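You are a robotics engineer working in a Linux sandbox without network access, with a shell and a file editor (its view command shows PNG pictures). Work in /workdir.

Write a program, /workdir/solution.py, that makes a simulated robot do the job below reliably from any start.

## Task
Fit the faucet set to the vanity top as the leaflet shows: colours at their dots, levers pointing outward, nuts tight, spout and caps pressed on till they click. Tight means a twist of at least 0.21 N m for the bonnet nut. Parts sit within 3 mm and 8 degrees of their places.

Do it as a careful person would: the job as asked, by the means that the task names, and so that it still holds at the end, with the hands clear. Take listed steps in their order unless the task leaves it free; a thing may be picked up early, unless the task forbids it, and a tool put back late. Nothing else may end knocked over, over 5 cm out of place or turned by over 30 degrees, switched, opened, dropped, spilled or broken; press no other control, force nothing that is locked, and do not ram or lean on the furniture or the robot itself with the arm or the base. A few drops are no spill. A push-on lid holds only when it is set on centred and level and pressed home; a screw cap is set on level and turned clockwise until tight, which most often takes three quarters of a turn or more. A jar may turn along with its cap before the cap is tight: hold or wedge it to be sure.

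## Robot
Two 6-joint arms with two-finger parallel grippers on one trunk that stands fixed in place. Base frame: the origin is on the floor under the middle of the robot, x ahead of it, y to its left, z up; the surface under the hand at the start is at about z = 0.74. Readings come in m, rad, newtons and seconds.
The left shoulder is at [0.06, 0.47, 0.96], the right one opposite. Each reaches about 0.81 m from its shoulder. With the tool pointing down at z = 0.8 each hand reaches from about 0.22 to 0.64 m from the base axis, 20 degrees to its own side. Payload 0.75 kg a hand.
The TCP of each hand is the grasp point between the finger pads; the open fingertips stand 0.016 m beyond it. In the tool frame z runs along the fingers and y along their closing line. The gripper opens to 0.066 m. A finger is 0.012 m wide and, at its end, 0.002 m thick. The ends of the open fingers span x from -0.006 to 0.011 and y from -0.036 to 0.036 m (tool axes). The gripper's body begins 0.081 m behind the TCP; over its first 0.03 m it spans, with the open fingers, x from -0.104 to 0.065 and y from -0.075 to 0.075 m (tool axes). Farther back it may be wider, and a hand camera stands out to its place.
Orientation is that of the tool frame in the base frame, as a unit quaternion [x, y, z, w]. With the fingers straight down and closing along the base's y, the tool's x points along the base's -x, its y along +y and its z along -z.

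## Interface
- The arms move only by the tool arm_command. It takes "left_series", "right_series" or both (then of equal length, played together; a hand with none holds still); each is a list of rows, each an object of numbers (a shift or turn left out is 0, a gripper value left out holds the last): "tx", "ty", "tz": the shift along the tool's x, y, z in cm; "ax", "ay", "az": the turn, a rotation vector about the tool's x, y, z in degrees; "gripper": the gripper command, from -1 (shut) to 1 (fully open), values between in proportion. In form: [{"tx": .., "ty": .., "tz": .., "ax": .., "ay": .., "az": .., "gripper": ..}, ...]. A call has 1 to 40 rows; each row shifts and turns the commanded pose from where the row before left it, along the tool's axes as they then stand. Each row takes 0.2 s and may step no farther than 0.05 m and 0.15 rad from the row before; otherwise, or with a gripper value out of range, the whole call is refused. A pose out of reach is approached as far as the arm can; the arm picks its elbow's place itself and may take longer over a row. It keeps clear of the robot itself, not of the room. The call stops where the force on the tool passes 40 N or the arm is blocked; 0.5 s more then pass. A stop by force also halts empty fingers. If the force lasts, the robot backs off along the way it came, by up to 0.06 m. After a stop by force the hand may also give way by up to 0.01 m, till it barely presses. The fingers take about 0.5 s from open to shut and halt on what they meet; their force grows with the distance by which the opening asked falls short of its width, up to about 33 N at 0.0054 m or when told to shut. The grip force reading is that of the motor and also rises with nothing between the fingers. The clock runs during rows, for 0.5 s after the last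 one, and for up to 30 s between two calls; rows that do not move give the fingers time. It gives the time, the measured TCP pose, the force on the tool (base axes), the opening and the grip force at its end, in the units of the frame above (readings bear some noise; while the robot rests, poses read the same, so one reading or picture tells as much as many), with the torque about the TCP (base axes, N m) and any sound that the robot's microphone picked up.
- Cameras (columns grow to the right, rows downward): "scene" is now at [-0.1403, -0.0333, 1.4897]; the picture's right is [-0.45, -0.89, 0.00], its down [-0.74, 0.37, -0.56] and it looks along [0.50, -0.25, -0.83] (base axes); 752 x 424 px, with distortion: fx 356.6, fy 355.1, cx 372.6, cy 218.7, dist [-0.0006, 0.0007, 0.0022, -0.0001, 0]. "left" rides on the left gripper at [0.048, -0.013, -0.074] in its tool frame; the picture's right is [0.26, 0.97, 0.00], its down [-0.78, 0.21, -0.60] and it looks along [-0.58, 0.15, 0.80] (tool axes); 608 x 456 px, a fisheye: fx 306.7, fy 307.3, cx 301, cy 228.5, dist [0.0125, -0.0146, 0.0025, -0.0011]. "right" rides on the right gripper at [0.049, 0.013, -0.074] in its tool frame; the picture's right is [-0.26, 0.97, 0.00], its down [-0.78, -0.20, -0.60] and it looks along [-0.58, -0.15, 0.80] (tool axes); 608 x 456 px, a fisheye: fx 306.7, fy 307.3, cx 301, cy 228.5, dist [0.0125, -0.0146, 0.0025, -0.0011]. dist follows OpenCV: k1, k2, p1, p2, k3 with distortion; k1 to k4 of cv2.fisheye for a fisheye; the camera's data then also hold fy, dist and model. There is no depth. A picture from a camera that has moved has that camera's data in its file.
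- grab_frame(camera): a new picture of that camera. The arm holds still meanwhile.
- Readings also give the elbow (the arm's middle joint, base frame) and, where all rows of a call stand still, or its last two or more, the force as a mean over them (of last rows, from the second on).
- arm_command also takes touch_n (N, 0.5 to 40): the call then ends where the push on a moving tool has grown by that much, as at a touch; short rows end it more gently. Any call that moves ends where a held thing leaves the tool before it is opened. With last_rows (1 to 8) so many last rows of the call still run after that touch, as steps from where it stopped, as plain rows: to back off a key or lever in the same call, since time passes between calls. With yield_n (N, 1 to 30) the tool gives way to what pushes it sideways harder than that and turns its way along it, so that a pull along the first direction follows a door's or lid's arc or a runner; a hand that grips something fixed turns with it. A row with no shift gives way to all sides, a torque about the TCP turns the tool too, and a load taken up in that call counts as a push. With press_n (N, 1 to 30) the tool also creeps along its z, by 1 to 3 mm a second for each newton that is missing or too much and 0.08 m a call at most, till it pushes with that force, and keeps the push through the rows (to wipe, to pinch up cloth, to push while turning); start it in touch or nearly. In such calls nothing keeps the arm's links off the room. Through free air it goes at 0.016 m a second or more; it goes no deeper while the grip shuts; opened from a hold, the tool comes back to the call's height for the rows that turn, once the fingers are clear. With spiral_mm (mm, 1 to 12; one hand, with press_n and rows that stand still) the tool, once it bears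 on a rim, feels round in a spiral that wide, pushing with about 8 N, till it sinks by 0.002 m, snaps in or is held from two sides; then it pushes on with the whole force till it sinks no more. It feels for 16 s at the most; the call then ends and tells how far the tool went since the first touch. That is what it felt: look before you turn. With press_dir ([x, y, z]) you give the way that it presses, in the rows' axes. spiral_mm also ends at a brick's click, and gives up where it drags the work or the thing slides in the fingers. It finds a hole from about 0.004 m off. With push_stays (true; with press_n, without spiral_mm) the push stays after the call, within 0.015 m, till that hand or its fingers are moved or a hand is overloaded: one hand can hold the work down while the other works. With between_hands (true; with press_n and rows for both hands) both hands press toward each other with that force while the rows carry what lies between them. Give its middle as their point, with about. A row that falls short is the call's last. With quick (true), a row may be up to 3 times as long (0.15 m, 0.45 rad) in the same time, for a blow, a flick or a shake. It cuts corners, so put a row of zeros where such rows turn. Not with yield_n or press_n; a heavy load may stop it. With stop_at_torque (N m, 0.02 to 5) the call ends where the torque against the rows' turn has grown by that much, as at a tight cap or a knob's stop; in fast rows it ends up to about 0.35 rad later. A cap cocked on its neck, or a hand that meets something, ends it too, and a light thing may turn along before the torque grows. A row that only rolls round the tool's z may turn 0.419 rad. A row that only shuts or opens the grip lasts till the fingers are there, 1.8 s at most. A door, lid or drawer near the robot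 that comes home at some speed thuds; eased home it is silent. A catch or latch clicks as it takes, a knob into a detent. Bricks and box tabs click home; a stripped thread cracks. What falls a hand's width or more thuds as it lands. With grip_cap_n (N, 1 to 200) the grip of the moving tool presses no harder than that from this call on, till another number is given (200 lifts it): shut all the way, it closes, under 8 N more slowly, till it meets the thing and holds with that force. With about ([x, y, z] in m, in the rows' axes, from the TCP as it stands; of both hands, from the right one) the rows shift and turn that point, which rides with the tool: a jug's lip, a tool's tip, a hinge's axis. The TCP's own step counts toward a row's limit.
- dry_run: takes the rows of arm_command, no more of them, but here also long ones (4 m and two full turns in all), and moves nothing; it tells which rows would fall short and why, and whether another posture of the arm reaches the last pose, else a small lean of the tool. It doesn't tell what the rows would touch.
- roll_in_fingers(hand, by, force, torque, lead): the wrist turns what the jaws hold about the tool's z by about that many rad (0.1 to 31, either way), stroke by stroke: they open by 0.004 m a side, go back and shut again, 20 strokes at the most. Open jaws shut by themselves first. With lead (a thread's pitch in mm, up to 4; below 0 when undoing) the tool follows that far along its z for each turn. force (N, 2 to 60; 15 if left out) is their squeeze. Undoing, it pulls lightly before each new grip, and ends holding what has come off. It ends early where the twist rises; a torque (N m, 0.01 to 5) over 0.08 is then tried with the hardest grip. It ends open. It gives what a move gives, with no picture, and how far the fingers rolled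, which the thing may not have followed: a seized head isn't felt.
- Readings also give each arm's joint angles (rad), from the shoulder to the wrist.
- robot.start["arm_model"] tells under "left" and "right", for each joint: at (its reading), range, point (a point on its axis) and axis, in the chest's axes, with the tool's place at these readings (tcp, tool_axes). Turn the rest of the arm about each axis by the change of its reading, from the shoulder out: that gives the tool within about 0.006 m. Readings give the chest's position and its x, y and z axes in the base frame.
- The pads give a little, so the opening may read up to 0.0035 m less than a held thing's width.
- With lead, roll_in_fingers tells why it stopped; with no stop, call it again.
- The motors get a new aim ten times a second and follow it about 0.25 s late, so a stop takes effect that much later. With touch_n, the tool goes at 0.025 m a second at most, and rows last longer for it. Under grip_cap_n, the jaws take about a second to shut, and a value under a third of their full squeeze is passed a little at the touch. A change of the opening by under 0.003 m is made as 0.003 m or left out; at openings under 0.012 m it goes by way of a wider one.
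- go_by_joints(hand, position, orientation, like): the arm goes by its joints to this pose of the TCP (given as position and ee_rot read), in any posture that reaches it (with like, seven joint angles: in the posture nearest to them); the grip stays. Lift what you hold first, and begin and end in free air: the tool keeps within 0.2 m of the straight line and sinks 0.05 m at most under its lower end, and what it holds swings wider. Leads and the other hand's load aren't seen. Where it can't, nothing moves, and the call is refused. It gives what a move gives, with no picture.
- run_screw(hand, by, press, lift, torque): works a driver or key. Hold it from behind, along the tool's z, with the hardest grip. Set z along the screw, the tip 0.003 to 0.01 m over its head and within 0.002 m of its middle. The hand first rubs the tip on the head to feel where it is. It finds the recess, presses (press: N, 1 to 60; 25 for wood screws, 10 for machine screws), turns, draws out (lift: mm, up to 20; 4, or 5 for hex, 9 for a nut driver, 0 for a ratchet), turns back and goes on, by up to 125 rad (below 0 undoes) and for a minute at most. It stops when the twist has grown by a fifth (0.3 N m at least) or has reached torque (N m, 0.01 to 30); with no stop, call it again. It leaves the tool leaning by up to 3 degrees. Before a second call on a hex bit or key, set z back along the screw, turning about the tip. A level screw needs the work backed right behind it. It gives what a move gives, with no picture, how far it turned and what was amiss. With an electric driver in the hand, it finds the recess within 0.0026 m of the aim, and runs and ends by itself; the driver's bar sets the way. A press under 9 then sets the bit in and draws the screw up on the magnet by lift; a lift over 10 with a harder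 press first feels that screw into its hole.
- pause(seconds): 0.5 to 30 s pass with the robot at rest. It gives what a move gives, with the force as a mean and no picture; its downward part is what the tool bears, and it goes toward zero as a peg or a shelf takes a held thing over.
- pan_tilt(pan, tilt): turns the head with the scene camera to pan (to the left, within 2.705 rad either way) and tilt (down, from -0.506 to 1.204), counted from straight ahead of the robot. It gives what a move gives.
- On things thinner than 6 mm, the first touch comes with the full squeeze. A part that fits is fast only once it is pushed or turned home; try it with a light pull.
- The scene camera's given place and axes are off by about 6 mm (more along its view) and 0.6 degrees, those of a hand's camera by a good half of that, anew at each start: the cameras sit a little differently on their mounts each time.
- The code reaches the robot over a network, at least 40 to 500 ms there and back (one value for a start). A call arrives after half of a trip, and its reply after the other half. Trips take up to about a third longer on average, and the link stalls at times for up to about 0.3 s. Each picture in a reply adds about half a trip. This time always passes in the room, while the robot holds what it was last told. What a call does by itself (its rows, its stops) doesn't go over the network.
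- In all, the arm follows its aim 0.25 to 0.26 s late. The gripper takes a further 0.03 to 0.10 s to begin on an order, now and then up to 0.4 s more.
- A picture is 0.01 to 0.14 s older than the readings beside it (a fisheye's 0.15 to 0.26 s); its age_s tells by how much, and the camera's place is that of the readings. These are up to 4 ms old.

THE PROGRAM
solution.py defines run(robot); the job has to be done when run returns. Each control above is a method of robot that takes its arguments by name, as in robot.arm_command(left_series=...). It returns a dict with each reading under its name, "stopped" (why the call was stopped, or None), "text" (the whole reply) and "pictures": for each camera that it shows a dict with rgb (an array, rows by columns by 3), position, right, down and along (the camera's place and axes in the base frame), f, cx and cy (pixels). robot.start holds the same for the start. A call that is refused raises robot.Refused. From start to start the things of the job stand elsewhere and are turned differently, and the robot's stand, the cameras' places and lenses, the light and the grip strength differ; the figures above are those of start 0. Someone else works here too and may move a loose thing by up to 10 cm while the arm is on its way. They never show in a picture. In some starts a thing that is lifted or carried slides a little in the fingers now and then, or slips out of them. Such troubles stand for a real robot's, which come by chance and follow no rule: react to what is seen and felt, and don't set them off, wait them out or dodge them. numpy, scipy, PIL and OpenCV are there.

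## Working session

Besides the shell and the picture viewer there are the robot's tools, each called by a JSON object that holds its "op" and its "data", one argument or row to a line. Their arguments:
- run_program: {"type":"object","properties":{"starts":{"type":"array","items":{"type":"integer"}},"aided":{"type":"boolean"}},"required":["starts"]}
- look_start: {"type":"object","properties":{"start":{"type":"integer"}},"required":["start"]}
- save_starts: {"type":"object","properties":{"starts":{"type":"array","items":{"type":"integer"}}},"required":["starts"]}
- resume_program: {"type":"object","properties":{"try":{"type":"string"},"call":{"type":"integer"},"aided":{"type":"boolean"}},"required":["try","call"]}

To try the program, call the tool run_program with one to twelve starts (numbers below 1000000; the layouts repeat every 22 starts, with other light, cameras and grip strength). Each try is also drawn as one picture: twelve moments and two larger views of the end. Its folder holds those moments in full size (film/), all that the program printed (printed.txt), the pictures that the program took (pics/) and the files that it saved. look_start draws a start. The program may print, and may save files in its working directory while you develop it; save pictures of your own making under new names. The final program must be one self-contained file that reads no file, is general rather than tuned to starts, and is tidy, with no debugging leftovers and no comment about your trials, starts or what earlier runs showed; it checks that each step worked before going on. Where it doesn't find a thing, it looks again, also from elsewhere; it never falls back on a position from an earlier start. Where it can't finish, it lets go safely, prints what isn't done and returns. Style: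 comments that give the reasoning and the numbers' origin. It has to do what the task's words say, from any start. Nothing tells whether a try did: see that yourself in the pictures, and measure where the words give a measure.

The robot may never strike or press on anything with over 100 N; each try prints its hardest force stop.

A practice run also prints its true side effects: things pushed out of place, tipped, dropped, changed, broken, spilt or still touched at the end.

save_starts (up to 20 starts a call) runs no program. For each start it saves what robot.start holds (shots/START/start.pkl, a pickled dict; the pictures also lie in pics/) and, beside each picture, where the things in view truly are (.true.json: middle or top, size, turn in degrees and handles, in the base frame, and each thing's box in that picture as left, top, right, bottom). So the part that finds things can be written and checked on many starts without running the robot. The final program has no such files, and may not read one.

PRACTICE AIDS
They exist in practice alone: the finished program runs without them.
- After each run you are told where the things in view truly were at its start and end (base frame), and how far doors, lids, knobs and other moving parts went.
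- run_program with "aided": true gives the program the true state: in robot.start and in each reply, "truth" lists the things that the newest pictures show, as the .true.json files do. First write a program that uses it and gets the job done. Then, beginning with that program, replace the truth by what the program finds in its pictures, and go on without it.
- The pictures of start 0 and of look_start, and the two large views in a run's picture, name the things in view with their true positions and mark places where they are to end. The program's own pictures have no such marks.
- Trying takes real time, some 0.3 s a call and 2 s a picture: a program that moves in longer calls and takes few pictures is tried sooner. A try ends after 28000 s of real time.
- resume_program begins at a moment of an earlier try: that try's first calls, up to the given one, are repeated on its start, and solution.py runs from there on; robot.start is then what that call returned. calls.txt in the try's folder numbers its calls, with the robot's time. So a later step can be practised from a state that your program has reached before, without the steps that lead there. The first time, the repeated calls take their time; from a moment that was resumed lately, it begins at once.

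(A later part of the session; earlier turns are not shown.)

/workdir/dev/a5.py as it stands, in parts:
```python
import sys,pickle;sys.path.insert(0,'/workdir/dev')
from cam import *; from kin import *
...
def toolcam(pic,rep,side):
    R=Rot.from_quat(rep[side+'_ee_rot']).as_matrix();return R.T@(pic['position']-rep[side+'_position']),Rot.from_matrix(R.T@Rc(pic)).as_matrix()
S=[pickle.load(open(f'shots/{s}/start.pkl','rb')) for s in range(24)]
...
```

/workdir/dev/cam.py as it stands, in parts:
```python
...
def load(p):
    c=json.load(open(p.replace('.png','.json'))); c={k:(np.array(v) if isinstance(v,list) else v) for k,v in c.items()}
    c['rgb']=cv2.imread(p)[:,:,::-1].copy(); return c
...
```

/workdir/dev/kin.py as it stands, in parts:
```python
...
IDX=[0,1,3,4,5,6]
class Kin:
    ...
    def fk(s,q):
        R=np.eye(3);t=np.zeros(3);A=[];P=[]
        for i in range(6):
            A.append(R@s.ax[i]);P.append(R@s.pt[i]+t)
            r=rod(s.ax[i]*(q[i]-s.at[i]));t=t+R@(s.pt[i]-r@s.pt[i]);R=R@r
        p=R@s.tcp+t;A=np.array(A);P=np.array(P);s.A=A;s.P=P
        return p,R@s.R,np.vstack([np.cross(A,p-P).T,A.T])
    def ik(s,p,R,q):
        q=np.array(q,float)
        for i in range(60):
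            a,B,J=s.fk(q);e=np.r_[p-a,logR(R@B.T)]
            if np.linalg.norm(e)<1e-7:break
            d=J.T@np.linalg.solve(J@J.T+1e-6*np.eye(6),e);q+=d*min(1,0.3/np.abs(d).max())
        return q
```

```bash
cd /workdir; cat > src/a_geom.py <<'E'
import itertools

import cv2
import numpy as np
from scipy.optimize import least_squares
from scipy.spatial.transform import Rotation

MM = 0.001
DEG = np.pi / 180
EYE = np.eye(3)
X, Y, Z = EYE


# ---------------------------------------------------------------- geometry

def unit(v):
    v = np.asarray(v, float)
    return v / np.maximum(np.linalg.norm(v, axis=-1, keepdims=True), 1e-12)


def norm(v):
    return np.linalg.norm(v, axis=-1)


def turn(vector):
    """Rotation matrix of a rotation vector."""
    return cv2.Rodrigues(np.array(vector, float))[0]


def turn_of(matrix):
    return Rotation.from_matrix(matrix).as_rotvec()


def swing(a, b):
    """The shortest rotation that takes direction a to direction b."""
    axis = np.cross(a, b)
    return turn(unit(axis) * np.arctan2(norm(axis), np.dot(a, b)))


def heading(v):
    return np.arctan2(v[1], v[0])


def wrap(angle):
    return (angle + np.pi) % (2 * np.pi) - np.pi


class Pose:
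    """A rigid placement; calling it carries points out of its frame."""

    def __init__(self, p=(0, 0, 0), R=EYE):
        self.p, self.R = np.array(p, float), np.array(R, float)

    def __call__(self, points):
        return np.asarray(points, float) @ self.R.T + self.p

    def __matmul__(self, other):
        return Pose(self(other.p), self.R @ other.R)

    @property
    def inv(self):
        return Pose(-self.p @ self.R, self.R.T)

    @property
    def axis(self):
        return self.R[:, 2]

    def shifted(self, by):
        return Pose(self.p + by, self.R)

    def turned(self, R, about=None):
        about = self.p if about is None else about
        return Pose(about + R @ (self.p - about), R @ self.R)

    def nudged(self, twist):
        """Shifted by twist[:3] and turned by twist[3:], both in its own axes."""
        return self @ Pose(twist[:3], turn(twist[3:]))

    def twist_to(self, other):
        step = self.inv @ other
        return np.r_[step.p, turn_of(step.R)]


def hand_axes(yaw, tilt=0.0, lean=0.0):
    """Tool axes with the fingers down, tilted toward the heading yaw and leant to its left."""
    return turn(Z * yaw) @ turn(Y * (np.pi - tilt)) @ turn(X * -lean)
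E
cat > src/c_vision.py <<'E'
# ---------------------------------------------------------------- outlines

def circle(radius, height, angles):
    """Points and tangents of a level circle round the z axis."""
    c, s = np.cos(angles), np.sin(angles)
    return np.c_[radius * c, radius * s, height + 0 * c], np.c_[-s, c, 0 * c]


def joined(outlines):
    return tuple(np.concatenate(column) for column in zip(*outlines))


class Lathe:
    """A solid of revolution, given by its section: (radius, height) in mm, anticlockwise."""
    CELL = 0.2 * MM

    def __init__(self, *section):
        self.section = np.array(section, float) * MM
        self.radius, self.top = self.section.max(0)
        self.bottom = self.section[:, 1].min()
        self.sides = np.roll(self.section, -1, 0) - self.section
        self.normals = unit(self.sides[:, ::-1] * [1, -1])
        cells = np.round((self.section - [0, self.bottom]) / self.CELL).astype(np.int32) + [0, 2]
        solid = np.zeros(cells.max(0)[::-1] + 3, np.uint8)
        cv2.fillPoly(solid, [cells.astype(np.int32)], 1)
        self.solid = cv2.erode(solid, np.ones((3, 3), np.uint8)).astype(bool)

    def hides(self, points, eye):
        """Which points are behind this solid, seen from the eye."""
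        steps = np.r_[0.6:12:0.8, 12:130:1.8] * MM
        along = points[:, None] + unit(eye - points)[:, None] * steps[:, None]
        rows = np.clip((along[..., 2] - self.bottom) / self.CELL + 2.5, 0, len(self.solid) - 1)
        columns = np.minimum(norm(along[..., :2]) / self.CELL + 0.5, self.solid.shape[1] - 1)
        return self.solid[rows.astype(int), columns.astype(int)].any(1)

    def outline(self, eye, spacing):
        """Points and tangents of the rims and flanks that show as edges from the eye."""
        away, bearing = max(norm(eye[:2]), 1e-6), heading(eye)
        pieces = []
        for i, (r, h) in enumerate(self.section):
            before, after = self.normals[i - 1], self.normals[i]
            if r > 0:
                angles = np.linspace(0, 2 * np.pi, max(10, int(6.3 * r / spacing)), endpoint=False)
                sight = np.c_[away * np.cos(angles) - r, np.full(len(angles), eye[2] - h)]
                front, back = sight @ before > 0, sight @ after > 0
                # A bend of under 40 degrees shows only where it is the silhouette.
                shown = (front | back) if before @ after < np.cos(40 * DEG) else front != back
                pieces.append(circle(r, h, angles[shown] + bearing))
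            if abs(after[0]) > 0.05 and r + self.sides[i, 0] / 2 > 0:
                grazing = (r - after[1] * (eye[2] - h) / after[0]) / away
                for angle in np.arccos(grazing) * np.array([1, -1]) if abs(grazing) < 1 else ():
                    plane = np.array([[np.cos(angle + bearing), np.sin(angle + bearing), 0], Z])
                    start, side = self.section[i] @ plane, self.sides[i] @ plane
                    count = round(norm(np.cross(side, unit(eye - start))) / spacing)
                    shares = (np.arange(count)[:, None] + 0.5) / max(count, 1)
                    pieces.append((start + shares * side, np.tile(unit(side), (count, 1))))
        points, tangents = joined(pieces)
        shown = ~self.hides(points, eye)
        return points[shown], tangents[shown]

    def hull(self):
        angles = np.arange(16) * np.pi / 8
        return np.concatenate([circle(r, h, angles)[0] for r, h in self.section])


class Wire:
    """Fixed edges: points with their tangents."""

    def __init__(self, *pieces):
        self.points, self.tangents = joined(pieces)

    def outline(self, eye, spacing):
        return self.points, self.tangents


def line(a, b, count):
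    return np.linspace(a, b, count), np.tile(unit(np.subtract(b, a)), (count, 1))


class Tube:
    """A bent round bar, given by points (x, y, z, radius) of its middle line in mm."""

    def __init__(self, *knots):
        self.knots = np.array(knots, float) * MM
        self.way = np.r_[0, np.cumsum(norm(np.diff(self.knots[:, :3], axis=0)))]

    def stations(self, spacing):
        way = np.linspace(0, self.way[-1], max(3, int(self.way[-1] / spacing)))
        return np.transpose([np.interp(way, self.way, column) for column in self.knots.T])

    def outline(self, eye, spacing):
        stations = self.stations(2 * spacing)
        middle = stations[:, :3]
        tangents = unit(np.gradient(middle, axis=0))
        across = np.cross(tangents, unit(eye - middle))
        shown = norm(across) > 0.4
        flanks = [middle + sign * stations[:, 3:] * unit(across) for sign in (1, -1)]
        return joined((flank[shown], tangents[shown]) for flank in flanks)

    def hull(self):
        return np.concatenate([self.knots[:, :3] + way * self.knots[:, 3:] for way in (*EYE, *-EYE)])


class Group:
    """Shapes, each with its offset; the solids among them hide the rest."""

    def __init__(self, *members):
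        self.members = [(shape, np.array(offset, float)) for shape, offset in members]

    def outline(self, eye, spacing):
        pieces = []
        for index, (shape, offset) in enumerate(self.members):
            points, tangents = shape.outline(eye - offset, spacing)
            points = points + offset
            for other, (solid, place) in enumerate(self.members):
                if other != index and isinstance(solid, Lathe):
                    middle = place + Z * (solid.top + solid.bottom) / 2
                    size = np.hypot(solid.radius, (solid.top - solid.bottom) / 2)
                    hidden = norm(np.cross(middle - eye, unit(points - eye))) < size
                    hidden[hidden] = solid.hides(points[hidden] - place, eye - place)
                    points, tangents = points[~hidden], tangents[~hidden]
            pieces.append((points, tangents))
        return joined(pieces)

    def hull(self):
        return np.concatenate([shape.hull() + offset for shape, offset in self.members])


# ---------------------------------------------------------------- pictures

class Match:
    """A shape laid over a picture: its pose, the share of its outline that lies on edges,
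    the share that is in view, and the information (inverse covariance) on its twist."""

    def __init__(self, pose, score=0.0, seen=0.0, information=np.zeros((6, 6))):
        self.pose, self.score, self.seen, self.information = pose, score, seen, information


class View:
    """A picture of a hand's fisheye, with the pose of the camera."""

    def __init__(self, picture, pose):
        self.pose = pose
        self.focal = np.array([picture['f'], picture['fy']])
        self.centre = np.array([picture['cx'], picture['cy']])
        self.angles = np.linspace(0, 1.5, 400)
        self.radii = self.angles * np.polyval(np.r_[picture['dist'][::-1], 1], self.angles ** 2)
        self.rgb = cv2.GaussianBlur(picture['rgb'].astype(np.float32), (0, 0), 0.7)
        # Brightness and two colour differences; colour counts more, as shadows don't change it.
        mixed = self.rgb @ np.float32([[1 / 3, 1 / 3, 1 / 3], [0.8, 0, -0.8], [-0.5, 1, -0.5]]).T
        self.slopes = [cv2.Scharr(mixed, -1, *order, scale=1 / 32) for order in ((1, 0), (0, 1))]
        self.grain = max(0.6, float(np.median(norm(self.slopes[0][20:200:2, 100:500:2]))))
        self.clear = np.zeros(self.rgb.shape[:2], np.uint8)
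        cv2.circle(self.clear, tuple(self.centre.astype(int)), 332, 1, -1)   # the lens's image circle
        self.clear[:3] = self.clear[-3:] = self.clear[:, :3] = self.clear[:, -3:] = 0

    def project(self, points):
        local = self.pose.inv(points)
        angle = np.arctan2(norm(local[..., :2]), local[..., 2])
        radius = np.interp(angle, self.angles, self.radii)
        return self.centre + self.focal * unit(local[..., :2]) * radius[..., None]

    def rays(self, pixels):
        flat = (np.asarray(pixels, float) - self.centre) / self.focal
        angle = np.interp(norm(flat), self.radii, self.angles)[..., None]
        return np.concatenate([unit(flat) * np.sin(angle), np.cos(angle)], -1) @ self.pose.R.T

    def on_level(self, pixels, height):
        rays = self.rays(pixels)
        return self.pose.p + rays * (height - self.pose.p[2]) / np.minimum(rays[..., 2:], -1e-3)

    @staticmethod
    def sample(image, pixels, how=cv2.INTER_LINEAR):
        flat = np.asarray(pixels, np.float32).reshape(-1, 2)
        count = len(flat)
        flat = np.resize(flat, (count // 1000 + 1, 1000, 2))   # remap takes no very long rows
        values = cv2.remap(image, flat, None, how).reshape(-1, *image.shape[2:])
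        return values[:count].reshape(*pixels.shape[:-1], *image.shape[2:])

    def shows(self, pixels):
        return self.sample(self.clear, pixels, cv2.INTER_NEAREST) > 0

    def cover(self, points, margin=3):
        """Marks what lies behind the convex hull of these points as not seen."""
        hull = cv2.convexHull(np.round(self.project(points)).astype(np.int32))
        cv2.fillConvexPoly(self.clear, hull, 0)
        cv2.polylines(self.clear, [hull], True, 0, 2 * margin)

    def outline(self, shape, pose, pixels_apart=2.5):
        """The shape's edge points (in its own frame), their pixels and the normals there."""
        eye = pose.inv(self.pose.p)
        points, tangents = shape.outline(eye, pixels_apart * norm(eye) / self.focal[0])
        pixels = self.project(pose(points))
        along = unit(self.project(pose(points + 0.1 * MM * tangents)) - pixels)
        return points, pixels, along[:, ::-1] * [1, -1]

    def contrast(self, pixels, normals):
        """How steeply the picture changes across an edge, less how it changes along it."""
        dx, dy = (self.sample(slope, pixels) for slope in self.slopes)
        nx, ny = normals[..., :1].astype(np.float32), normals[..., 1:].astype(np.float32)
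        across = norm(dx * nx + dy * ny)
        return across, np.maximum(across - norm(dx * ny - dy * nx), 0)

    def edgeness(self, contrast):
        """From 0 for grain to 1 for a clear edge, so that no glint outweighs a whole rim."""
        return contrast ** 2 / (contrast ** 2 + (2.5 * self.grain) ** 2)

    def slide(self, shape, pose, shifts):
        """Tries all the shifts (in the picture's frame); gives the pose with the best edges."""
        points, _, normals = self.outline(shape, pose, 3.5)
        every = max(1, len(points) // 120)
        pixels = self.project(pose(points[::every]) + shifts[:, None])
        shown = self.shows(pixels)
        edges = self.edgeness(self.contrast(pixels, normals[::every])[1]) * shown
        scores = edges.sum(1) / (shown.sum(1) + 0.2 * shown.shape[1] + 1)
        return pose.shifted(shifts[scores.argmax()])

    def fit(self, shape, pose, spread, prior=None, reaches=(3, 2, 1.5, 1.2)):
        """Pulls the outline onto the nearest edges. The spread tells how far each part of the
        twist may be from the prior pose; the reaches, how many pixels each round searches."""
        prior, stiffness = prior or pose, np.diag(np.asarray(spread, float) ** -2)
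        for reach in reaches:
            points, pixels, normals = self.outline(shape, pose)
            shown = self.shows(pixels)
            if shown.sum() < 8:
                return Match(pose)
            points, pixels, normals = points[shown], pixels[shown], normals[shown]
            steps = np.arange(-np.ceil(2 * reach), np.ceil(2 * reach) + 0.1, 0.5)
            across, contrast = self.contrast(pixels[:, None] + steps[:, None] * normals[:, None],
                                             normals[:, None])
            low, mid, high = across[:, :-4], across[:, 2:-2], across[:, 4:]
            peak = (mid >= across[:, 1:-3]) & (mid > across[:, 3:-1])
            offsets = steps[2:-2] + np.clip((high - low) / np.maximum(4 * mid - 2 * low - 2 * high, 1e-6),
                                            -0.5, 0.5)
            strength = peak * self.edgeness(contrast[:, 2:-2])
            appeal = strength * np.sqrt(mid) * np.exp(-0.5 * (offsets / reach) ** 2)
            best = np.arange(len(points)), appeal.argmax(1)
            offsets, strength = offsets[best], strength[best]
            weights = strength / (1 + (2 * offsets / reach) ** 2)
            slopes = np.transpose([((self.project(pose.nudged(step)(points)) - pixels) * normals).sum(1)
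                                   for step in np.eye(6) * 1e-5]) / 1e-5
            # Neighbouring edge points share their errors, so each counts as good to a pixel only.
            information = slopes.T @ (slopes * weights[:, None])
            pull = slopes.T @ (weights * offsets) + stiffness @ pose.twist_to(prior)
            twist = np.linalg.solve(information + stiffness, pull)
            pose = pose.nudged(twist)
        score = np.mean(strength * np.exp(-0.5 * (offsets - slopes @ twist) ** 2))
        return Match(pose, score, shown.mean(), information)


def grid(reach, step, u=X, v=Y):
    """Shifts that fill a disc in the plane of u and v."""
    ticks = np.arange(-int(reach / step), int(reach / step) + 1) * step
    a, b = (m.ravel() for m in np.meshgrid(ticks, ticks))
    inside = np.hypot(a, b) <= reach
    return a[inside, None] * u + b[inside, None] * v


def spread(level, height, tilt=1e-5, yaw=1e-5):
    return np.array([level, level, height, tilt, tilt, yaw])
E
cat > dev/lib.py <<'E'
import glob,sys,pickle,os
sys.path.insert(0,'/workdir/dev')
for _f in sorted(glob.glob('/workdir/src/[a-z]_*.py')): exec(compile(open(_f).read(),_f,'exec'))
np.set_printoptions(precision=2,suppress=True,linewidth=200)
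def crop(view,items,size=300,rgb=None,pad=1.25,label='',box=None):
    """items: (shape,pose)"""
    O=[view.outline(s,p)[1] for s,p in items];A=np.concatenate(O)
    A=np.clip(A,0,[608,456]);c=(A.min(0)+A.max(0))/2;h=max((A.max(0)-A.min(0)).max()*pad/2,15)
    if box: c=np.array(box[:2],float);h=box[2]
    k=size/2/h
    M=np.array([[-k,0,size/2+k*c[0]],[0,-k,size/2+k*c[1]]])
    im=cv2.warpAffine((view.rgb if rgb is None else rgb).astype(np.uint8)[:,:,::-1],M,(size,size),flags=cv2.INTER_CUBIC)
    for j,o in enumerate(O):
        for p,s in zip(o,view.shows(o)):
            q=M@[p[0],p[1],1];cv2.circle(im,(int(q[0]*8),int(q[1]*8)),6,[(0,255,0),(255,0,255),(0,255,255)][j%3] if s else (0,0,255),-1,cv2.LINE_AA,3)
    cv2.putText(im,label,(2,12),0,.4,(0,0,0),3);cv2.putText(im,label,(2,12),0,.4,(255,255,255))
    return im
def sheet(ims,cols=5,name='m1'):
    ims=list(ims)
    while len(ims)%cols: ims.append(ims[0]*0)
    cv2.imwrite(f'/workdir/pics/{name}.png',np.vstack([np.hstack(ims[i:i+cols]) for i in range(0,len(ims),cols)]))
def picpose(p): return Pose(p['position'],Rotation.from_matrix(np.c_[p['right'],p['down'],p['along']]).as_matrix())
E
cat > dev/a7.py <<'E'
exec(open('/workdir/dev/lib.py').read())
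run='007_start0'
B=pickle.load(open(f'dev/ba_{run}.pkl','rb'))
P=[e for e in pickle.load(open(f'runs/{run}/log.pkl','rb')) if e['kind']=='pic' and e['tag'] in('rep','rnd')]
G=[cv2.cvtColor(e['pic']['rgb'],cv2.COLOR_RGB2GRAY) for e in P]
mask=cv2.erode((np.percentile(G,95,axis=0)>110).astype(np.uint8),np.ones((9,9)))
V=[View(e['pic'],Pose(c,R)) for e,c,R in zip(P,B['C'],B['R'])]
for v in V: v.clear&=mask
T=pickle.load(open('dev/truth.pkl','rb'))[0]
SH={'base ring':Lathe((19,0),(26.5,0),(26.5,8),(19,8)),'bonnet nut':Lathe((6,0),(16,0),(16,18),(6,18)),'seal sleeve':Lathe((9,0),(12,0),(12,18),(9,18)),'red index cap':Lathe((0,0),(9,0),(9,13.3),(0,13.3)),'drain stopper':Lathe((0,36),(19,36),(19,43),(15,45),(0,45)),'handle bell':Lathe((6,0),(25,0),(21,25),(11,42),(11,46),(6,46))}
a=[];b=[]
for t in T:
    if t['name'] not in SH: continue
    p0=np.r_[t['centre'][:2],0.74];p=p0.copy()
    for it in range(2):
        H=np.zeros((3,3));g=np.zeros(3);n=0
        for v in V[11:]:
            if not v.shows(v.project(p[None]))[0]: continue
            q=v.slide(SH[t['name']],Pose(p),grid(.014 if it==0 else .003,.001));m=v.fit(SH[t['name']],q,spread(.01,.002))
            if m.score>0.5 and m.seen>0.8: H+=m.information[:3,:3];g+=m.information[:3,:3]@m.pose.p;n+=1
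        if n>3: p=np.linalg.solve(H,g)
    if n>3: print(t['name'],n,(p-p0)*1000,np.sqrt(np.diag(np.linalg.inv(H)))*1000);a.append(p);b.append(p0)
a=np.array(a);b=np.array(b);R=Rotation.align_vectors(b-b.mean(0),a-a.mean(0))[0].as_matrix();s=b.std(0)@b.std(0)/(a.std(0)@a.std(0));s=s**.5
print(s,turn_of(R)*1000,(b-(b.mean(0)+s*(a-a.mean(0))@R.T))*1000)
for v in V: v.pose=Pose(b.mean(0)+s*R@(v.pose.p-a.mean(0)),R@v.pose.R)
pickle.dump(([(v.pose.p,v.pose.R) for v in V],mask),open('dev/poses0.pkl','wb'))
xs=0.52-np.arange(720)*.0005;ys=-0.06-np.arange(940)*.0005
Q=np.stack([*np.meshgrid(xs,ys,indexing='ij'),np.full((720,940),0.84)],-1);acc=0;w=0
for v in V[11:]:
    uv=v.project(Q);m=v.shows(uv)[...,None];acc=acc+v.sample(v.rgb,uv)*m;w=w+m
cv2.imwrite('pics/m1.png',(acc/np.maximum(w,1))[:,:,::-1])
E
time python3 dev/a7.py
```

```text
handle bell 8 [-2.55  1.55 -6.64] [0.15 0.27 0.31]
handle bell 18 [ 0.72 -2.63 -2.13] [0.1  0.24 0.24]
base ring 4 [ 0.76 -2.83 -3.85] [0.15 0.23 0.72]
base ring 7 [-3.21  3.14 -9.94] [0.23 0.65 0.49]
seal sleeve 7 [-2.84  1.91 -8.87] [0.19 0.56 0.58]
drain stopper 7 [ 0.98 -1.82 -2.01] [0.21 0.73 0.51]
bonnet nut 5 [-1.49  1.74 -8.39] [0.15 0.12 0.6 ]
red index cap 13 [ 0.65 -2.04 -4.78] [0.19 0.54 0.5 ]
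0.9940994718666728 [ 7.27 16.49 -4.54] [[ 0.28  0.81 -1.05]
 [ 0.16  0.6  -0.59]
 [-0.65  1.25 -0.45]
 [ 0.04 -1.2  -0.18]
 [ 0.14  0.19 -0.02]
 [ 0.4  -0.83  0.1 ]
 [-0.14 -0.17  1.67]
 [-0.23 -0.64  0.53]][ WARN:0@8.641] global loadsave.cpp:1063 imwrite_ Unsupported depth image for selected encoder is fallbacked to CV_8U.

real	0m8.901s
user	0m8.235s
sys	0m1.106s
```

View /workdir/pics/m1.png

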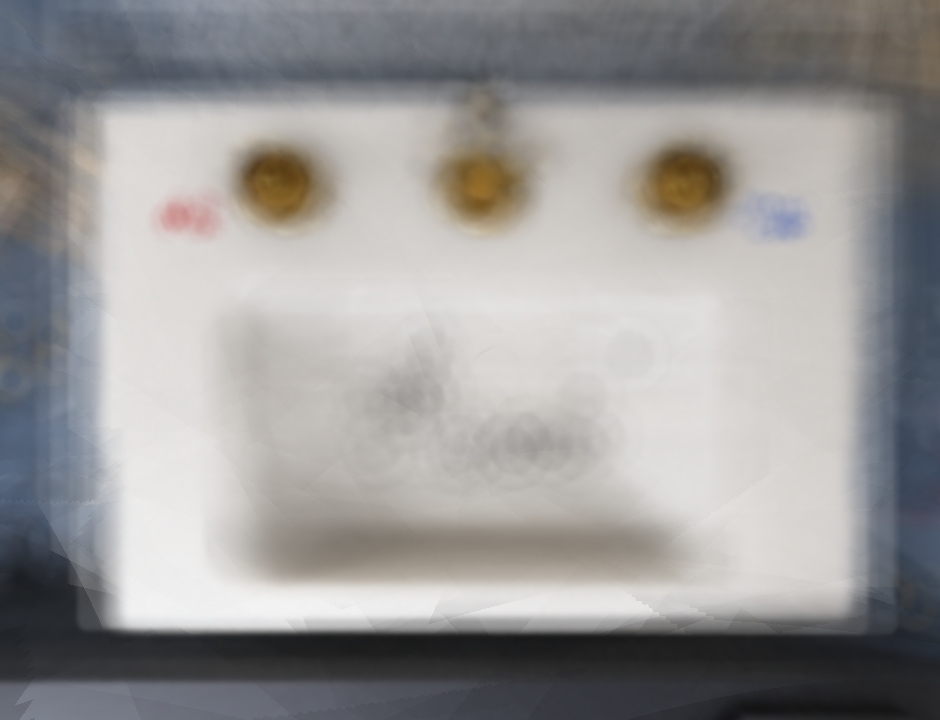

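```bash
cd /workdir; cat > dev/v0.py <<'E'
exec(open('/workdir/dev/lib.py').read())
P=[e for e in pickle.load(open(f'runs/007_start0/log.pkl','rb')) if e['kind']=='pic' and e['tag'] in('rep','rnd')]
poses,mask=pickle.load(open('dev/poses0.pkl','rb'))
V=[View(e['pic'],Pose(*p)) for e,p in zip(P,poses)][11:]
for v in V: v.clear&=mask
E
cat > dev/a8.py <<'E'
exec(open('/workdir/dev/v0.py').read())
def comp(c,z,h=.025):
    t=np.arange(-h,h,.0004);Q=np.stack([*np.meshgrid(c[0]-t,c[1]-t,indexing='ij'),np.full((len(t),)*2,z)],-1);acc=0;w=0
    for v in V:
        uv=v.project(Q);m=v.shows(uv)[...,None];acc=acc+v.sample(v.rgb,uv)*m;w=w+m
    return (acc/np.maximum(w,1))[:,:,::-1].astype(np.uint8)
ims=[]
for c,zs in (((.412,-.152),np.arange(.816,.840,.002)),((.428,-.198),np.arange(.826,.874,.004)),((.44,-.30),np.arange(.846,.894,.004)),((.31,-.30),np.arange(.76,.808,.004))):
    for z in zs:
        im=comp(c,z).copy();cv2.putText(im,f'{z:.3f}',(0,10),0,.4,(255,0,0));ims.append(im)
sheet(ims,12)
E
python3 dev/a8.py
```

```text
(no output)
```

View /workdir/pics/m1.png

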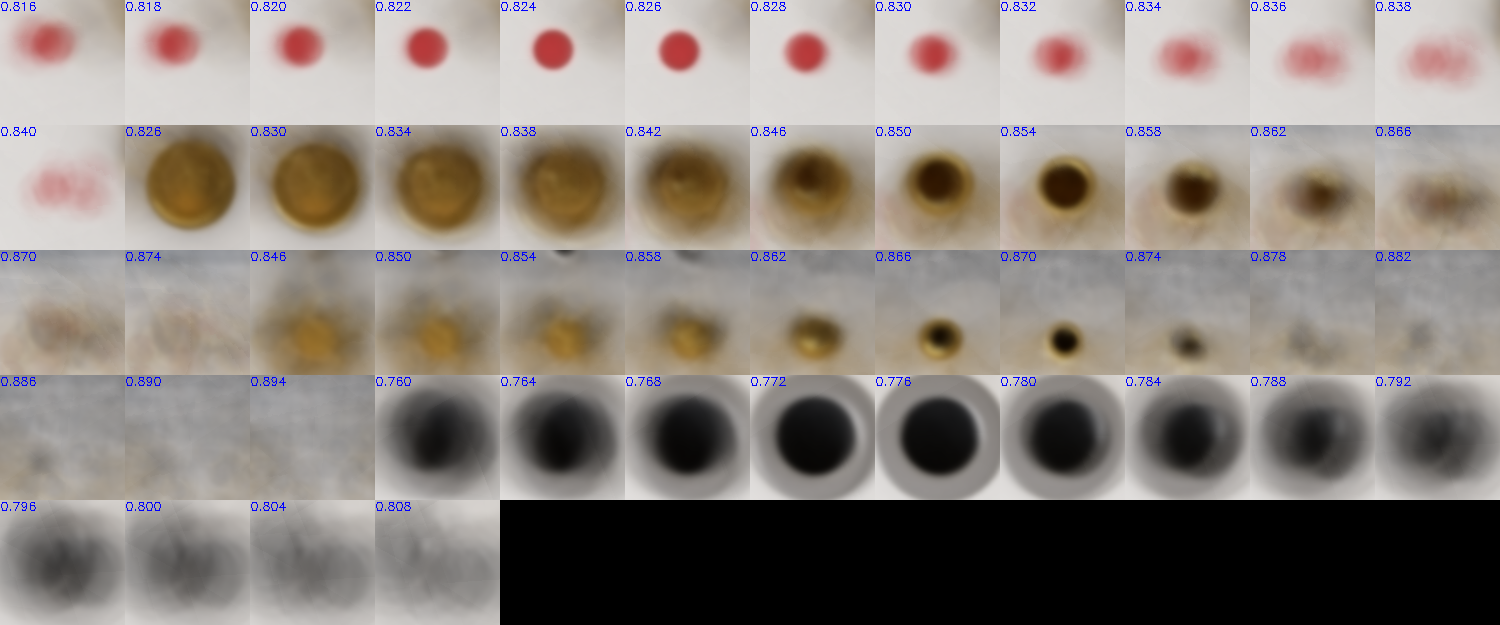

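```bash
cd /workdir; cat >> dev/lib.py <<'E'
from scipy.spatial import cKDTree
def measure(v,pix,nor,reach):
    steps=np.arange(-np.ceil(2*reach),np.ceil(2*reach)+.1,.25)
    a,c=v.contrast(pix[:,None]+steps[:,None]*nor[:,None],nor[:,None])
    lo,mid,hi=a[:,:-8],a[:,4:-4],a[:,8:];pk=(mid>=a[:,3:-5])&(mid>a[:,5:-3]);off=steps[4:-4]+np.clip((hi-lo)/np.maximum(4*mid-2*lo-2*hi,1e-6),-.5,.5)
    st=pk*v.edgeness(c[:,4:-4]);b=np.arange(len(pix)),(st*np.sqrt(mid)*np.exp(-.5*(off/reach)**2)).argmax(1)
    return off[b],st[b]/(1+(2*off[b]/reach)**2)
def multifit(make,par,obs,sig=1.5,reaches=(3,3,2,2,1.5,1.2,1.2),free=None,fixed=(),quiet=False):
    """make(par)->shape ; obs: list of [view,pose]; free: per-view pose spread"""
    names=[k for k in par if k not in fixed];p0=dict(par);par=dict(par);pri=[o[1] for o in obs]
    for reach in reaches:
        base=make(par);pert=[make({**par,k:par[k]+.1}) for k in names];H=np.eye(len(names))/sig**2;g=np.array([p0[k]-par[k] for k in names])/sig**2;keep=[];rs=[]
        for o,pr in zip(obs,pri):
            v,pose=o;pt,pix,nor=v.outline(base,pose,2);s=v.shows(pix)
            if s.sum()<15: continue
            pt,pix,nor=pt[s],pix[s],nor[s];off,w=measure(v,pix,nor,reach);J=[]
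            for sh in pert:
                p2,x2,n2=v.outline(sh,pose,2);d,i=cKDTree(p2).query(pt);c=(n2[i]*nor).sum(1)
                j=((x2[i]-pix)*unit(nor+n2[i]*np.sign(c)[:,None])).sum(1)/.1;lim=1.5*.307/norm(pose(pt)-v.pose.p)
                J.append(j*(np.abs(c)>.9)*(np.abs(j)<lim))
            J=np.array(J).T;rs.append(off[w>.3])
            if free is not None:
                K=np.transpose([((v.project(pose.nudged(st)(pt))-pix)*nor).sum(1) for st in np.eye(6)*1e-5])/1e-5;S=np.diag(free**-2.)
                A=np.linalg.inv(K.T@(K*w[:,None])+S);Bm=K.T@(J*w[:,None]);b=K.T@(w*off)+S@pose.twist_to(pr);H-=Bm.T@A@Bm;g-=Bm.T@A@b;keep.append((o,A,Bm,b))
            H+=J.T@(J*w[:,None]);g+=J.T@(w*off)
        d=np.linalg.solve(H,g)
        for k,x in zip(names,d): par[k]+=x
        for o,A,Bm,b in keep: o[1]=o[1].nudged(A@(b-Bm@d))
    if not quiet: print(len(rs),'views, mad %.2f'%np.median(np.abs(np.concatenate(rs))),' '.join(f'{k}={par[k]:.2f}({s:.2f})' for k,s in zip(names,np.sqrt(np.diag(np.linalg.inv(H))))))
    return par
E
cat > dev/a9.py <<'E'
exec(open('/workdir/dev/v0.py').read())
at=lambda sh,p: Group((sh,np.array([p['x'],p['y'],p['z']])*MM))
dot=lambda p: at(Wire(circle(p['r']*MM,0,np.arange(24)*np.pi/12)),p)
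stub=lambda p: at(Lathe((p['ri'],0),(p['rf'],0),(p['rf'],p['hf']),(p['ro'],p['hf']),(p['ro'],p['h']),(p['ri'],p['h'])),p)
tube=lambda p: at(Lathe((p['ri'],0),(p['ro'],0),(p['ro'],p['h']),(p['ri'],p['h'])),p)
drain=lambda p: at(Wire(circle(p['r']*MM,0,np.arange(48)*np.pi/24),circle(p['ri']*MM,p['h']*MM,np.arange(36)*np.pi/18)),p)
z=dict(x=0,y=0,z=0);ims=[]
for n,mk,par,c,fx in (('red',dot,dict(z,r=8),(.417,-.148,.825),()),('blue',dot,dict(z,r=8),(.415,-.452,.825),()),
   ('hot',stub,dict(z,ri=9,rf=17.5,hf=3,ro=11.5,h=28),(.429,-.199,.825),()),('cold',stub,dict(z,ri=9,rf=17.5,hf=3,ro=11.5,h=28),(.428,-.402,.825),()),
   ('shank',stub,dict(z,ri=5,rf=17.5,hf=3,ro=7.5,h=44),(.4285,-.3005,.825),()),('guide',tube,dict(z,ri=3.5,ro=6.5,h=30),(.467,-.3005,.825),('z',)),('drain',drain,dict(z,r=27,ri=15.5,h=0),(.3105,-.301,.775),())):
    print(n,c,end=' ');obs=[[v,Pose(c)] for v in V];p=multifit(mk,par,obs,fixed=fx,sig=3)
    v=min([v for v in V if v.shows(v.outline(mk(p),Pose(c))[1]).all()],key=lambda v:norm(v.pose.p-c));ims.append(crop(v,[(mk(p),Pose(c))],220))
for n,a,b in (('back',(.475,-.13,.825),(.475,-.47,.825)),('front',(.21,-.13,.825),(.21,-.47,.825)),('left',(.23,-.102,.825),(.46,-.102,.825)),('right',(.23,-.5,.825),(.46,-.5,.825))):
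    c=(np.array(a)+b)/2;out=unit(np.cross(np.subtract(b,a),Z));out*=np.sign(out@(c-[.35,-.3,0]))
    mk=lambda p: Wire(line(a-c+(out*p['a']+Z*p['za'])*MM,b-c+(out*p['b']+Z*p['zb'])*MM,60))
    print(n,a,end=' ');multifit(mk,dict(a=0,b=0,za=-2,zb=-2),[[v,Pose(c)] for v in V if (v.pose.p-c)@out<-0.02],sig=5,reaches=(10,8,5,3,2,1.2))
sheet(ims,7)
E
time python3 dev/a9.py
```

```text
red (0.417, -0.148, 0.825) 25 views, mad 0.17 x=0.08(0.07) y=-0.23(0.07) z=-0.21(0.13) r=7.79(0.04)
blue (0.415, -0.452, 0.825) 32 views, mad 0.17 x=1.83(0.07) y=-1.61(0.06) z=-0.62(0.10) r=7.77(0.04)
hot (0.429, -0.199, 0.825) 33 views, mad 0.31 x=0.18(0.03) y=-0.09(0.03) z=-0.23(0.12) ri=8.84(0.04) rf=17.52(0.03) hf=0.38(0.14) ro=11.99(0.03) h=28.25(0.13)
cold (0.428, -0.402, 0.825) 42 views, mad 0.27 x=0.96(0.03) y=-0.72(0.03) z=-0.59(0.10) ri=8.71(0.04) rf=17.40(0.03) hf=0.24(0.11) ro=11.90(0.03) h=28.64(0.11)
shank (0.4285, -0.3005, 0.825) 38 views, mad 0.31 x=0.71(0.02) y=-0.52(0.02) z=-0.30(0.10) ri=4.72(0.05) rf=17.61(0.03) hf=1.80(0.13) ro=7.72(0.03) h=43.73(0.12)
guide (0.467, -0.3005, 0.825) 41 views, mad 0.37 x=1.22(0.05) y=-0.65(0.04) ri=5.46(0.06) ro=6.67(0.04) h=29.67(0.09)
drain (0.3105, -0.301, 0.775) 34 views, mad 0.24 x=0.08(0.04) y=0.08(0.04) z=0.11(0.10) r=26.89(0.04) ri=15.58(0.04) h=-0.87(0.15)
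back (0.475, -0.13, 0.825) 44 views, mad 0.13 a=6.37(0.13) b=5.87(0.11) za=-3.93(0.24) zb=-4.05(0.21)
front (0.21, -0.13, 0.825) 15 views, mad 0.25 a=9.40(0.24) b=9.16(0.28) za=-2.25(0.79) zb=-3.68(0.69)
left (0.23, -0.102, 0.825) 23 views, mad 0.24 a=10.61(0.22) b=11.04(0.16) za=-0.38(0.27) zb=-2.20(0.25)
right (0.23, -0.5, 0.825) 34 views, mad 0.26 a=10.72(0.18) b=11.05(0.16) za=-1.96(0.21) zb=-3.44(0.20)
real	0m19.698s
user	0m19.275s
sys	0m0.596s
```

View /workdir/pics/m1.png

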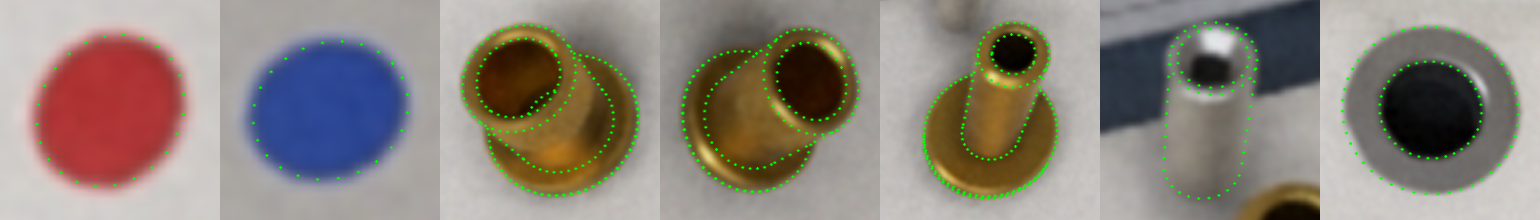

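```bash
cd /workdir; cat > dev/a10.py <<'E'
import sys,pickle,glob;sys.path.insert(0,'/workdir/dev')
from kin import *
np.set_printoptions(precision=2,suppress=True,linewidth=200)
for run,side in (('007_start0','right'),('007_start22','right'),('005_start0','right'),('006_start0','left')):
    L=pickle.load(open(f'runs/{run}/log.pkl','rb'))
    k=Kin(L[0]['rep'],side);E=[];T=[];Q=[];M=[]
    for e in L:
        if e['kind']!='go' or e['side']!=side: continue
        r=e['rep'];q=np.array(r[side+'_joint angles'])[IDX]
        qc=k.ik(e['p'],e['R'],q);p=k.fk(q)[0];F=np.array(r[side+'_force']);w=k.P[4]
        tau=[-np.cross(w-k.P[j],F)@k.A[j] for j in range(3)]+[-np.array(r[side+'_ft_torque'])@k.A[j] for j in range(3,6)]
        E.append((qc-q)*1000);T.append(tau);Q.append(q)
    E=np.array(E);T=np.array(T);Q=np.array(Q)
    print(run,len(E),'tick',[ (round(t,5),round(abs(np.exp(2j*np.pi*Q/t).mean()),2)) for t in (0.001534,0.0017453)])
    for j in range(6):
        c=np.polyfit(T[:,j],E[:,j],1);print(j,c,'res %.1f'%np.std(E[:,j]-np.polyval(c,T[:,j])),np.percentile(T[:,j],[5,95]),np.percentile(E[:,j],[5,95]))
    if run=='007_start0':
        for i in range(24,72,2): print(i,(Q[i]-Q[i-1]).round(1),E[i].round(0),T[i][:3],Q[i][1:3])
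E
python3 dev/a10.py
cat > dev/a11.py <<'E'
exec(open('/workdir/dev/v0.py').read())
dot=lambda p: Group((Wire(circle(p['r']*MM,0,np.arange(24)*np.pi/12)),np.array([p['x'],p['y'],p['z']])*MM))
for g in (1,1.5,2.2):
    W=[View({**e['pic'],'rgb':255*(e['pic']['rgb']/255.)**g},Pose(*p)) for e,p in zip(P,poses)][11:]
    for v in W: v.clear&=mask
    multifit(dot,dict(x=1.8,y=-1.6,z=0,r=8),[[v,Pose((.415,-.452,.825))] for v in W])
E
python3 dev/a11.py
```

```text
007_start0 79 tick [(0.00153, np.float64(0.07)), (0.00175, np.float64(0.53))]
0 [0.18 2.95] res 4.3 [-0.37  0.27] [-2.9  10.16]
1 [5.47 0.97] res 5.6 [-2.31  1.64] [-17.15  13.22]
2 [ 4.77 -3.54] res 7.3 [-1.68  1.51] [-19.01   8.25]
3 [14.52 -7.12] res 4.8 [-0.15  0.14] [-16.89   0.98]
4 [10.22 -1.28] res 5.8 [-0.35  0.36] [-10.91  10.81]
5 [20.5   3.35] res 5.3 [-0.07  0.05] [-6.16 12.25]
24 [ 0.4  0.6 -0.8 -0.1  0.2  0.4] [  3.  11. -12.  -4.   2.   6.] [-0.45  1.23 -1.4 ] [0.58 1.01]
26 [ 0.4  0.2 -0.2  0.3  0.3  0.3] [ 2. 11. -7.  1.  2. -2.] [-0.38  1.19 -1.4 ] [0.29 1.42]
28 [ 0.5  0.9 -1.  -0.1  0.1  1.3] [  7.  12. -24. -11.  11.  11.] [-0.18  1.13 -1.53] [0.46 1.08]
30 [ 1.1 -0.4  0.4 -0.6 -0.4  2.7] [  2.  12. -13.  -7.   7.   1.] [ 0.11  0.62 -1.48] [-0.39  2.17]
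32 [ 0.8  0.2 -0.2 -0.1  0.   1.2] [  4.  12. -15.  -1.   4.   5.] [ 0.21  0.8  -1.61] [0.09 1.54]
34 [-0.   0.1  0.  -0.  -0.2  0. ] [ 11.   1.  -8. -20.  -6.  16.] [0.05 1.2  1.65] [-0.38  2.11]
36 [-0.4  0.1  0.1 -0.  -0.5  0.4] [  2.   7.  -7. -18.  -9.  11.] [-0.1   1.64 -0.38] [0.07 1.64]
38 [ 0.1 -0.   0.2 -0.  -0.1  0.5] [  8. -18.   5. -12.  -4.  13.] [ 0.17 -2.12  1.57] [0.09 1.67]
40 [-0.3  0.7 -1.1 -0.   0.6  0.1] [  2.  -7.  17. -11. -12.   7.] [-0.09  1.56 -0.98] [0.5 0.9]
42 [-0.1 -0.4  0.5  0.  -0.3 -0.6] [ 10. -21.   4. -18.  -8.  12.] [-0.17 -1.74  1.51] [-0.04  1.88]
44 [-0.8 -1.   1.4  0.2 -0.5 -1.5] [ 5. -6. -1. -8.  1.  9.] [-0.26 -1.36  1.  ] [-0.41  2.23]
46 [-0.1 -0.1  0.5 -0.1  0.1 -0.2] [  4. -17.   2. -16.   2.   3.] [ 0.15 -2.91  1.02] [0.31 1.52]
48 [-0.6  0.1 -0.2  0.4  0.2 -1.4] [ 5.  3. -9. -8.  4.  1.] [-0.03  1.64 -1.23] [0.46 1.16]
50 [ 0.4  0.4 -0.6 -0.3 -0.1  1.6] [  6.  11. -14.  -5.   2.   3.] [ 0.15  0.85 -1.74] [0.14 1.56]
52 [-0.4 -0.7  1.5 -0.3 -1.  -0.6] [ -9.  -5.  -1.  -5.  -9. -13.] [-0.25 -1.65  1.41] [-0.13  2.19]
54 [-0.4 -0.1 -0.   0.4 -0.2 -0.5] [  9. -15. -19. -11.  -2.   5.] [-0.24 -2.18 -0.86] [0.17 1.44]
56 [-0.8 -0.9  0.7  0.2 -0.2 -1.4] [ 3. -5.  4. -9. -1.  0.] [-0.04 -1.72  0.53] [-0.62  2.29]
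58 [ 0.4 -0.3  0.5  0.2 -0.3 -0.1] [  3. -20.  10.   4.  -7.   1.] [ 0.07 -2.69  1.04] [0.29 1.35]
60 [ 0.9  0.3 -0.  -0.4 -0.3  1.1] [  0.  16. -11.  -9.  -7.   5.] [ 0.02  1.27 -1.04] [-0.12  2.02]
62 [ 1.   1.1 -1.5 -0.8  0.3  1.6] [ -1.   7.  -5. -13.  -5.   2.] [ 0.08  1.73 -0.91] [0.63 0.79]
64 [-0.6 -0.2 -0.1  0.1 -0.1 -1. ] [ 10.  -7. -14. -13.  -7.   9.] [-0.22 -1.1  -0.82] [-0.47  2.13]
66 [-0.1 -0.6  0.7 -0.3 -0.3 -0.9] [-3. -1. -3. -9. -4. -6.] [-0.11 -1.45  1.51] [-0.25  2.03]
68 [ 0.9 -0.5  0.4 -0.6  0.   1.7] [ 15.   4.  -3. -13.  -2.  15.] [ 0.14 -1.66  0.39] [-0.38  2.19]
70 [-0.1 -0.6  1.   0.4 -1.  -1.1] [ -0. -10.  -2.  -6.  -6.  -1.] [ 0.09 -2.19  1.44] [0.07 1.93]
007_start22 79 tick [(0.00153, np.float64(0.04)), (0.00175, np.float64(0.53))]
0 [1.55 3.31] res 4.5 [-0.43  0.36] [-2.53 11.64]
1 [5.82 1.  ] res 5.4 [-2.3   1.64] [-18.4   11.76]
2 [ 4.96 -4.18] res 6.6 [-1.75  1.34] [-19.04  10.59]
3 [ 8.3  -9.05] res 5.0 [-0.14  0.15] [-17.99  -1.47]
4 [11.48 -0.21] res 4.5 [-0.35  0.36] [-8.85  8.55]
5 [5.38 3.17] res 6.0 [-0.04  0.06] [-5.55 12.2 ]
005_start0 65 tick [(0.00153, np.float64(0.04)), (0.00175, np.float64(0.56))]
0 [5.31 2.02] res 3.1 [-0.32  0.4 ] [-2.48  6.32]
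1 [ 6.44 -1.6 ] res 3.0 [-2.52  1.29] [-18.98   8.6 ]
2 [ 5.15 -1.83] res 2.7 [-1.66  1.44] [-12.45   8.36]
3 [-7.   -7.78] res 1.0 [-0.06  0.03] [-8.05 -7.61]
4 [11.91  0.86] res 1.5 [-0.35  0.34] [-4.6   5.99]
5 [70.04  1.49] res 2.4 [-0.04  0.04] [-3.05  5.65]
006_start0 21 tick [(0.00153, np.float64(0.13)), (0.00175, np.float64(0.58))]
0 [-2.54  1.23] res 3.6 [-0.38  0.17] [-3.82  7.07]
1 [10.54 32.44] res 30.6 [-3.08  2.07] [-19.44  86.65]
2 [-5.99 36.76] res 34.7 [-1.64  1.39] [-13.33  94.88]
3 [ 45.46 -15.11] res 30.2 [-0.11  0.12] [-72.75   4.94]
4 [ -0.15 -65.79] res 52.3 [-0.31  0.21] [-132.17    6.16]
5 [-108.23   20.97] res 36.7 [-0.09  0.09] [-9.8  84.48]
32 views, mad 0.17 x=1.83(0.07) y=-1.61(0.06) z=-0.61(0.10) r=7.77(0.04)
32 views, mad 0.17 x=1.83(0.07) y=-1.61(0.06) z=-0.59(0.10) r=7.91(0.04)
32 views, mad 0.18 x=1.82(0.07) y=-1.61(0.06) z=-0.58(0.10) r=8.07(0.04)
```

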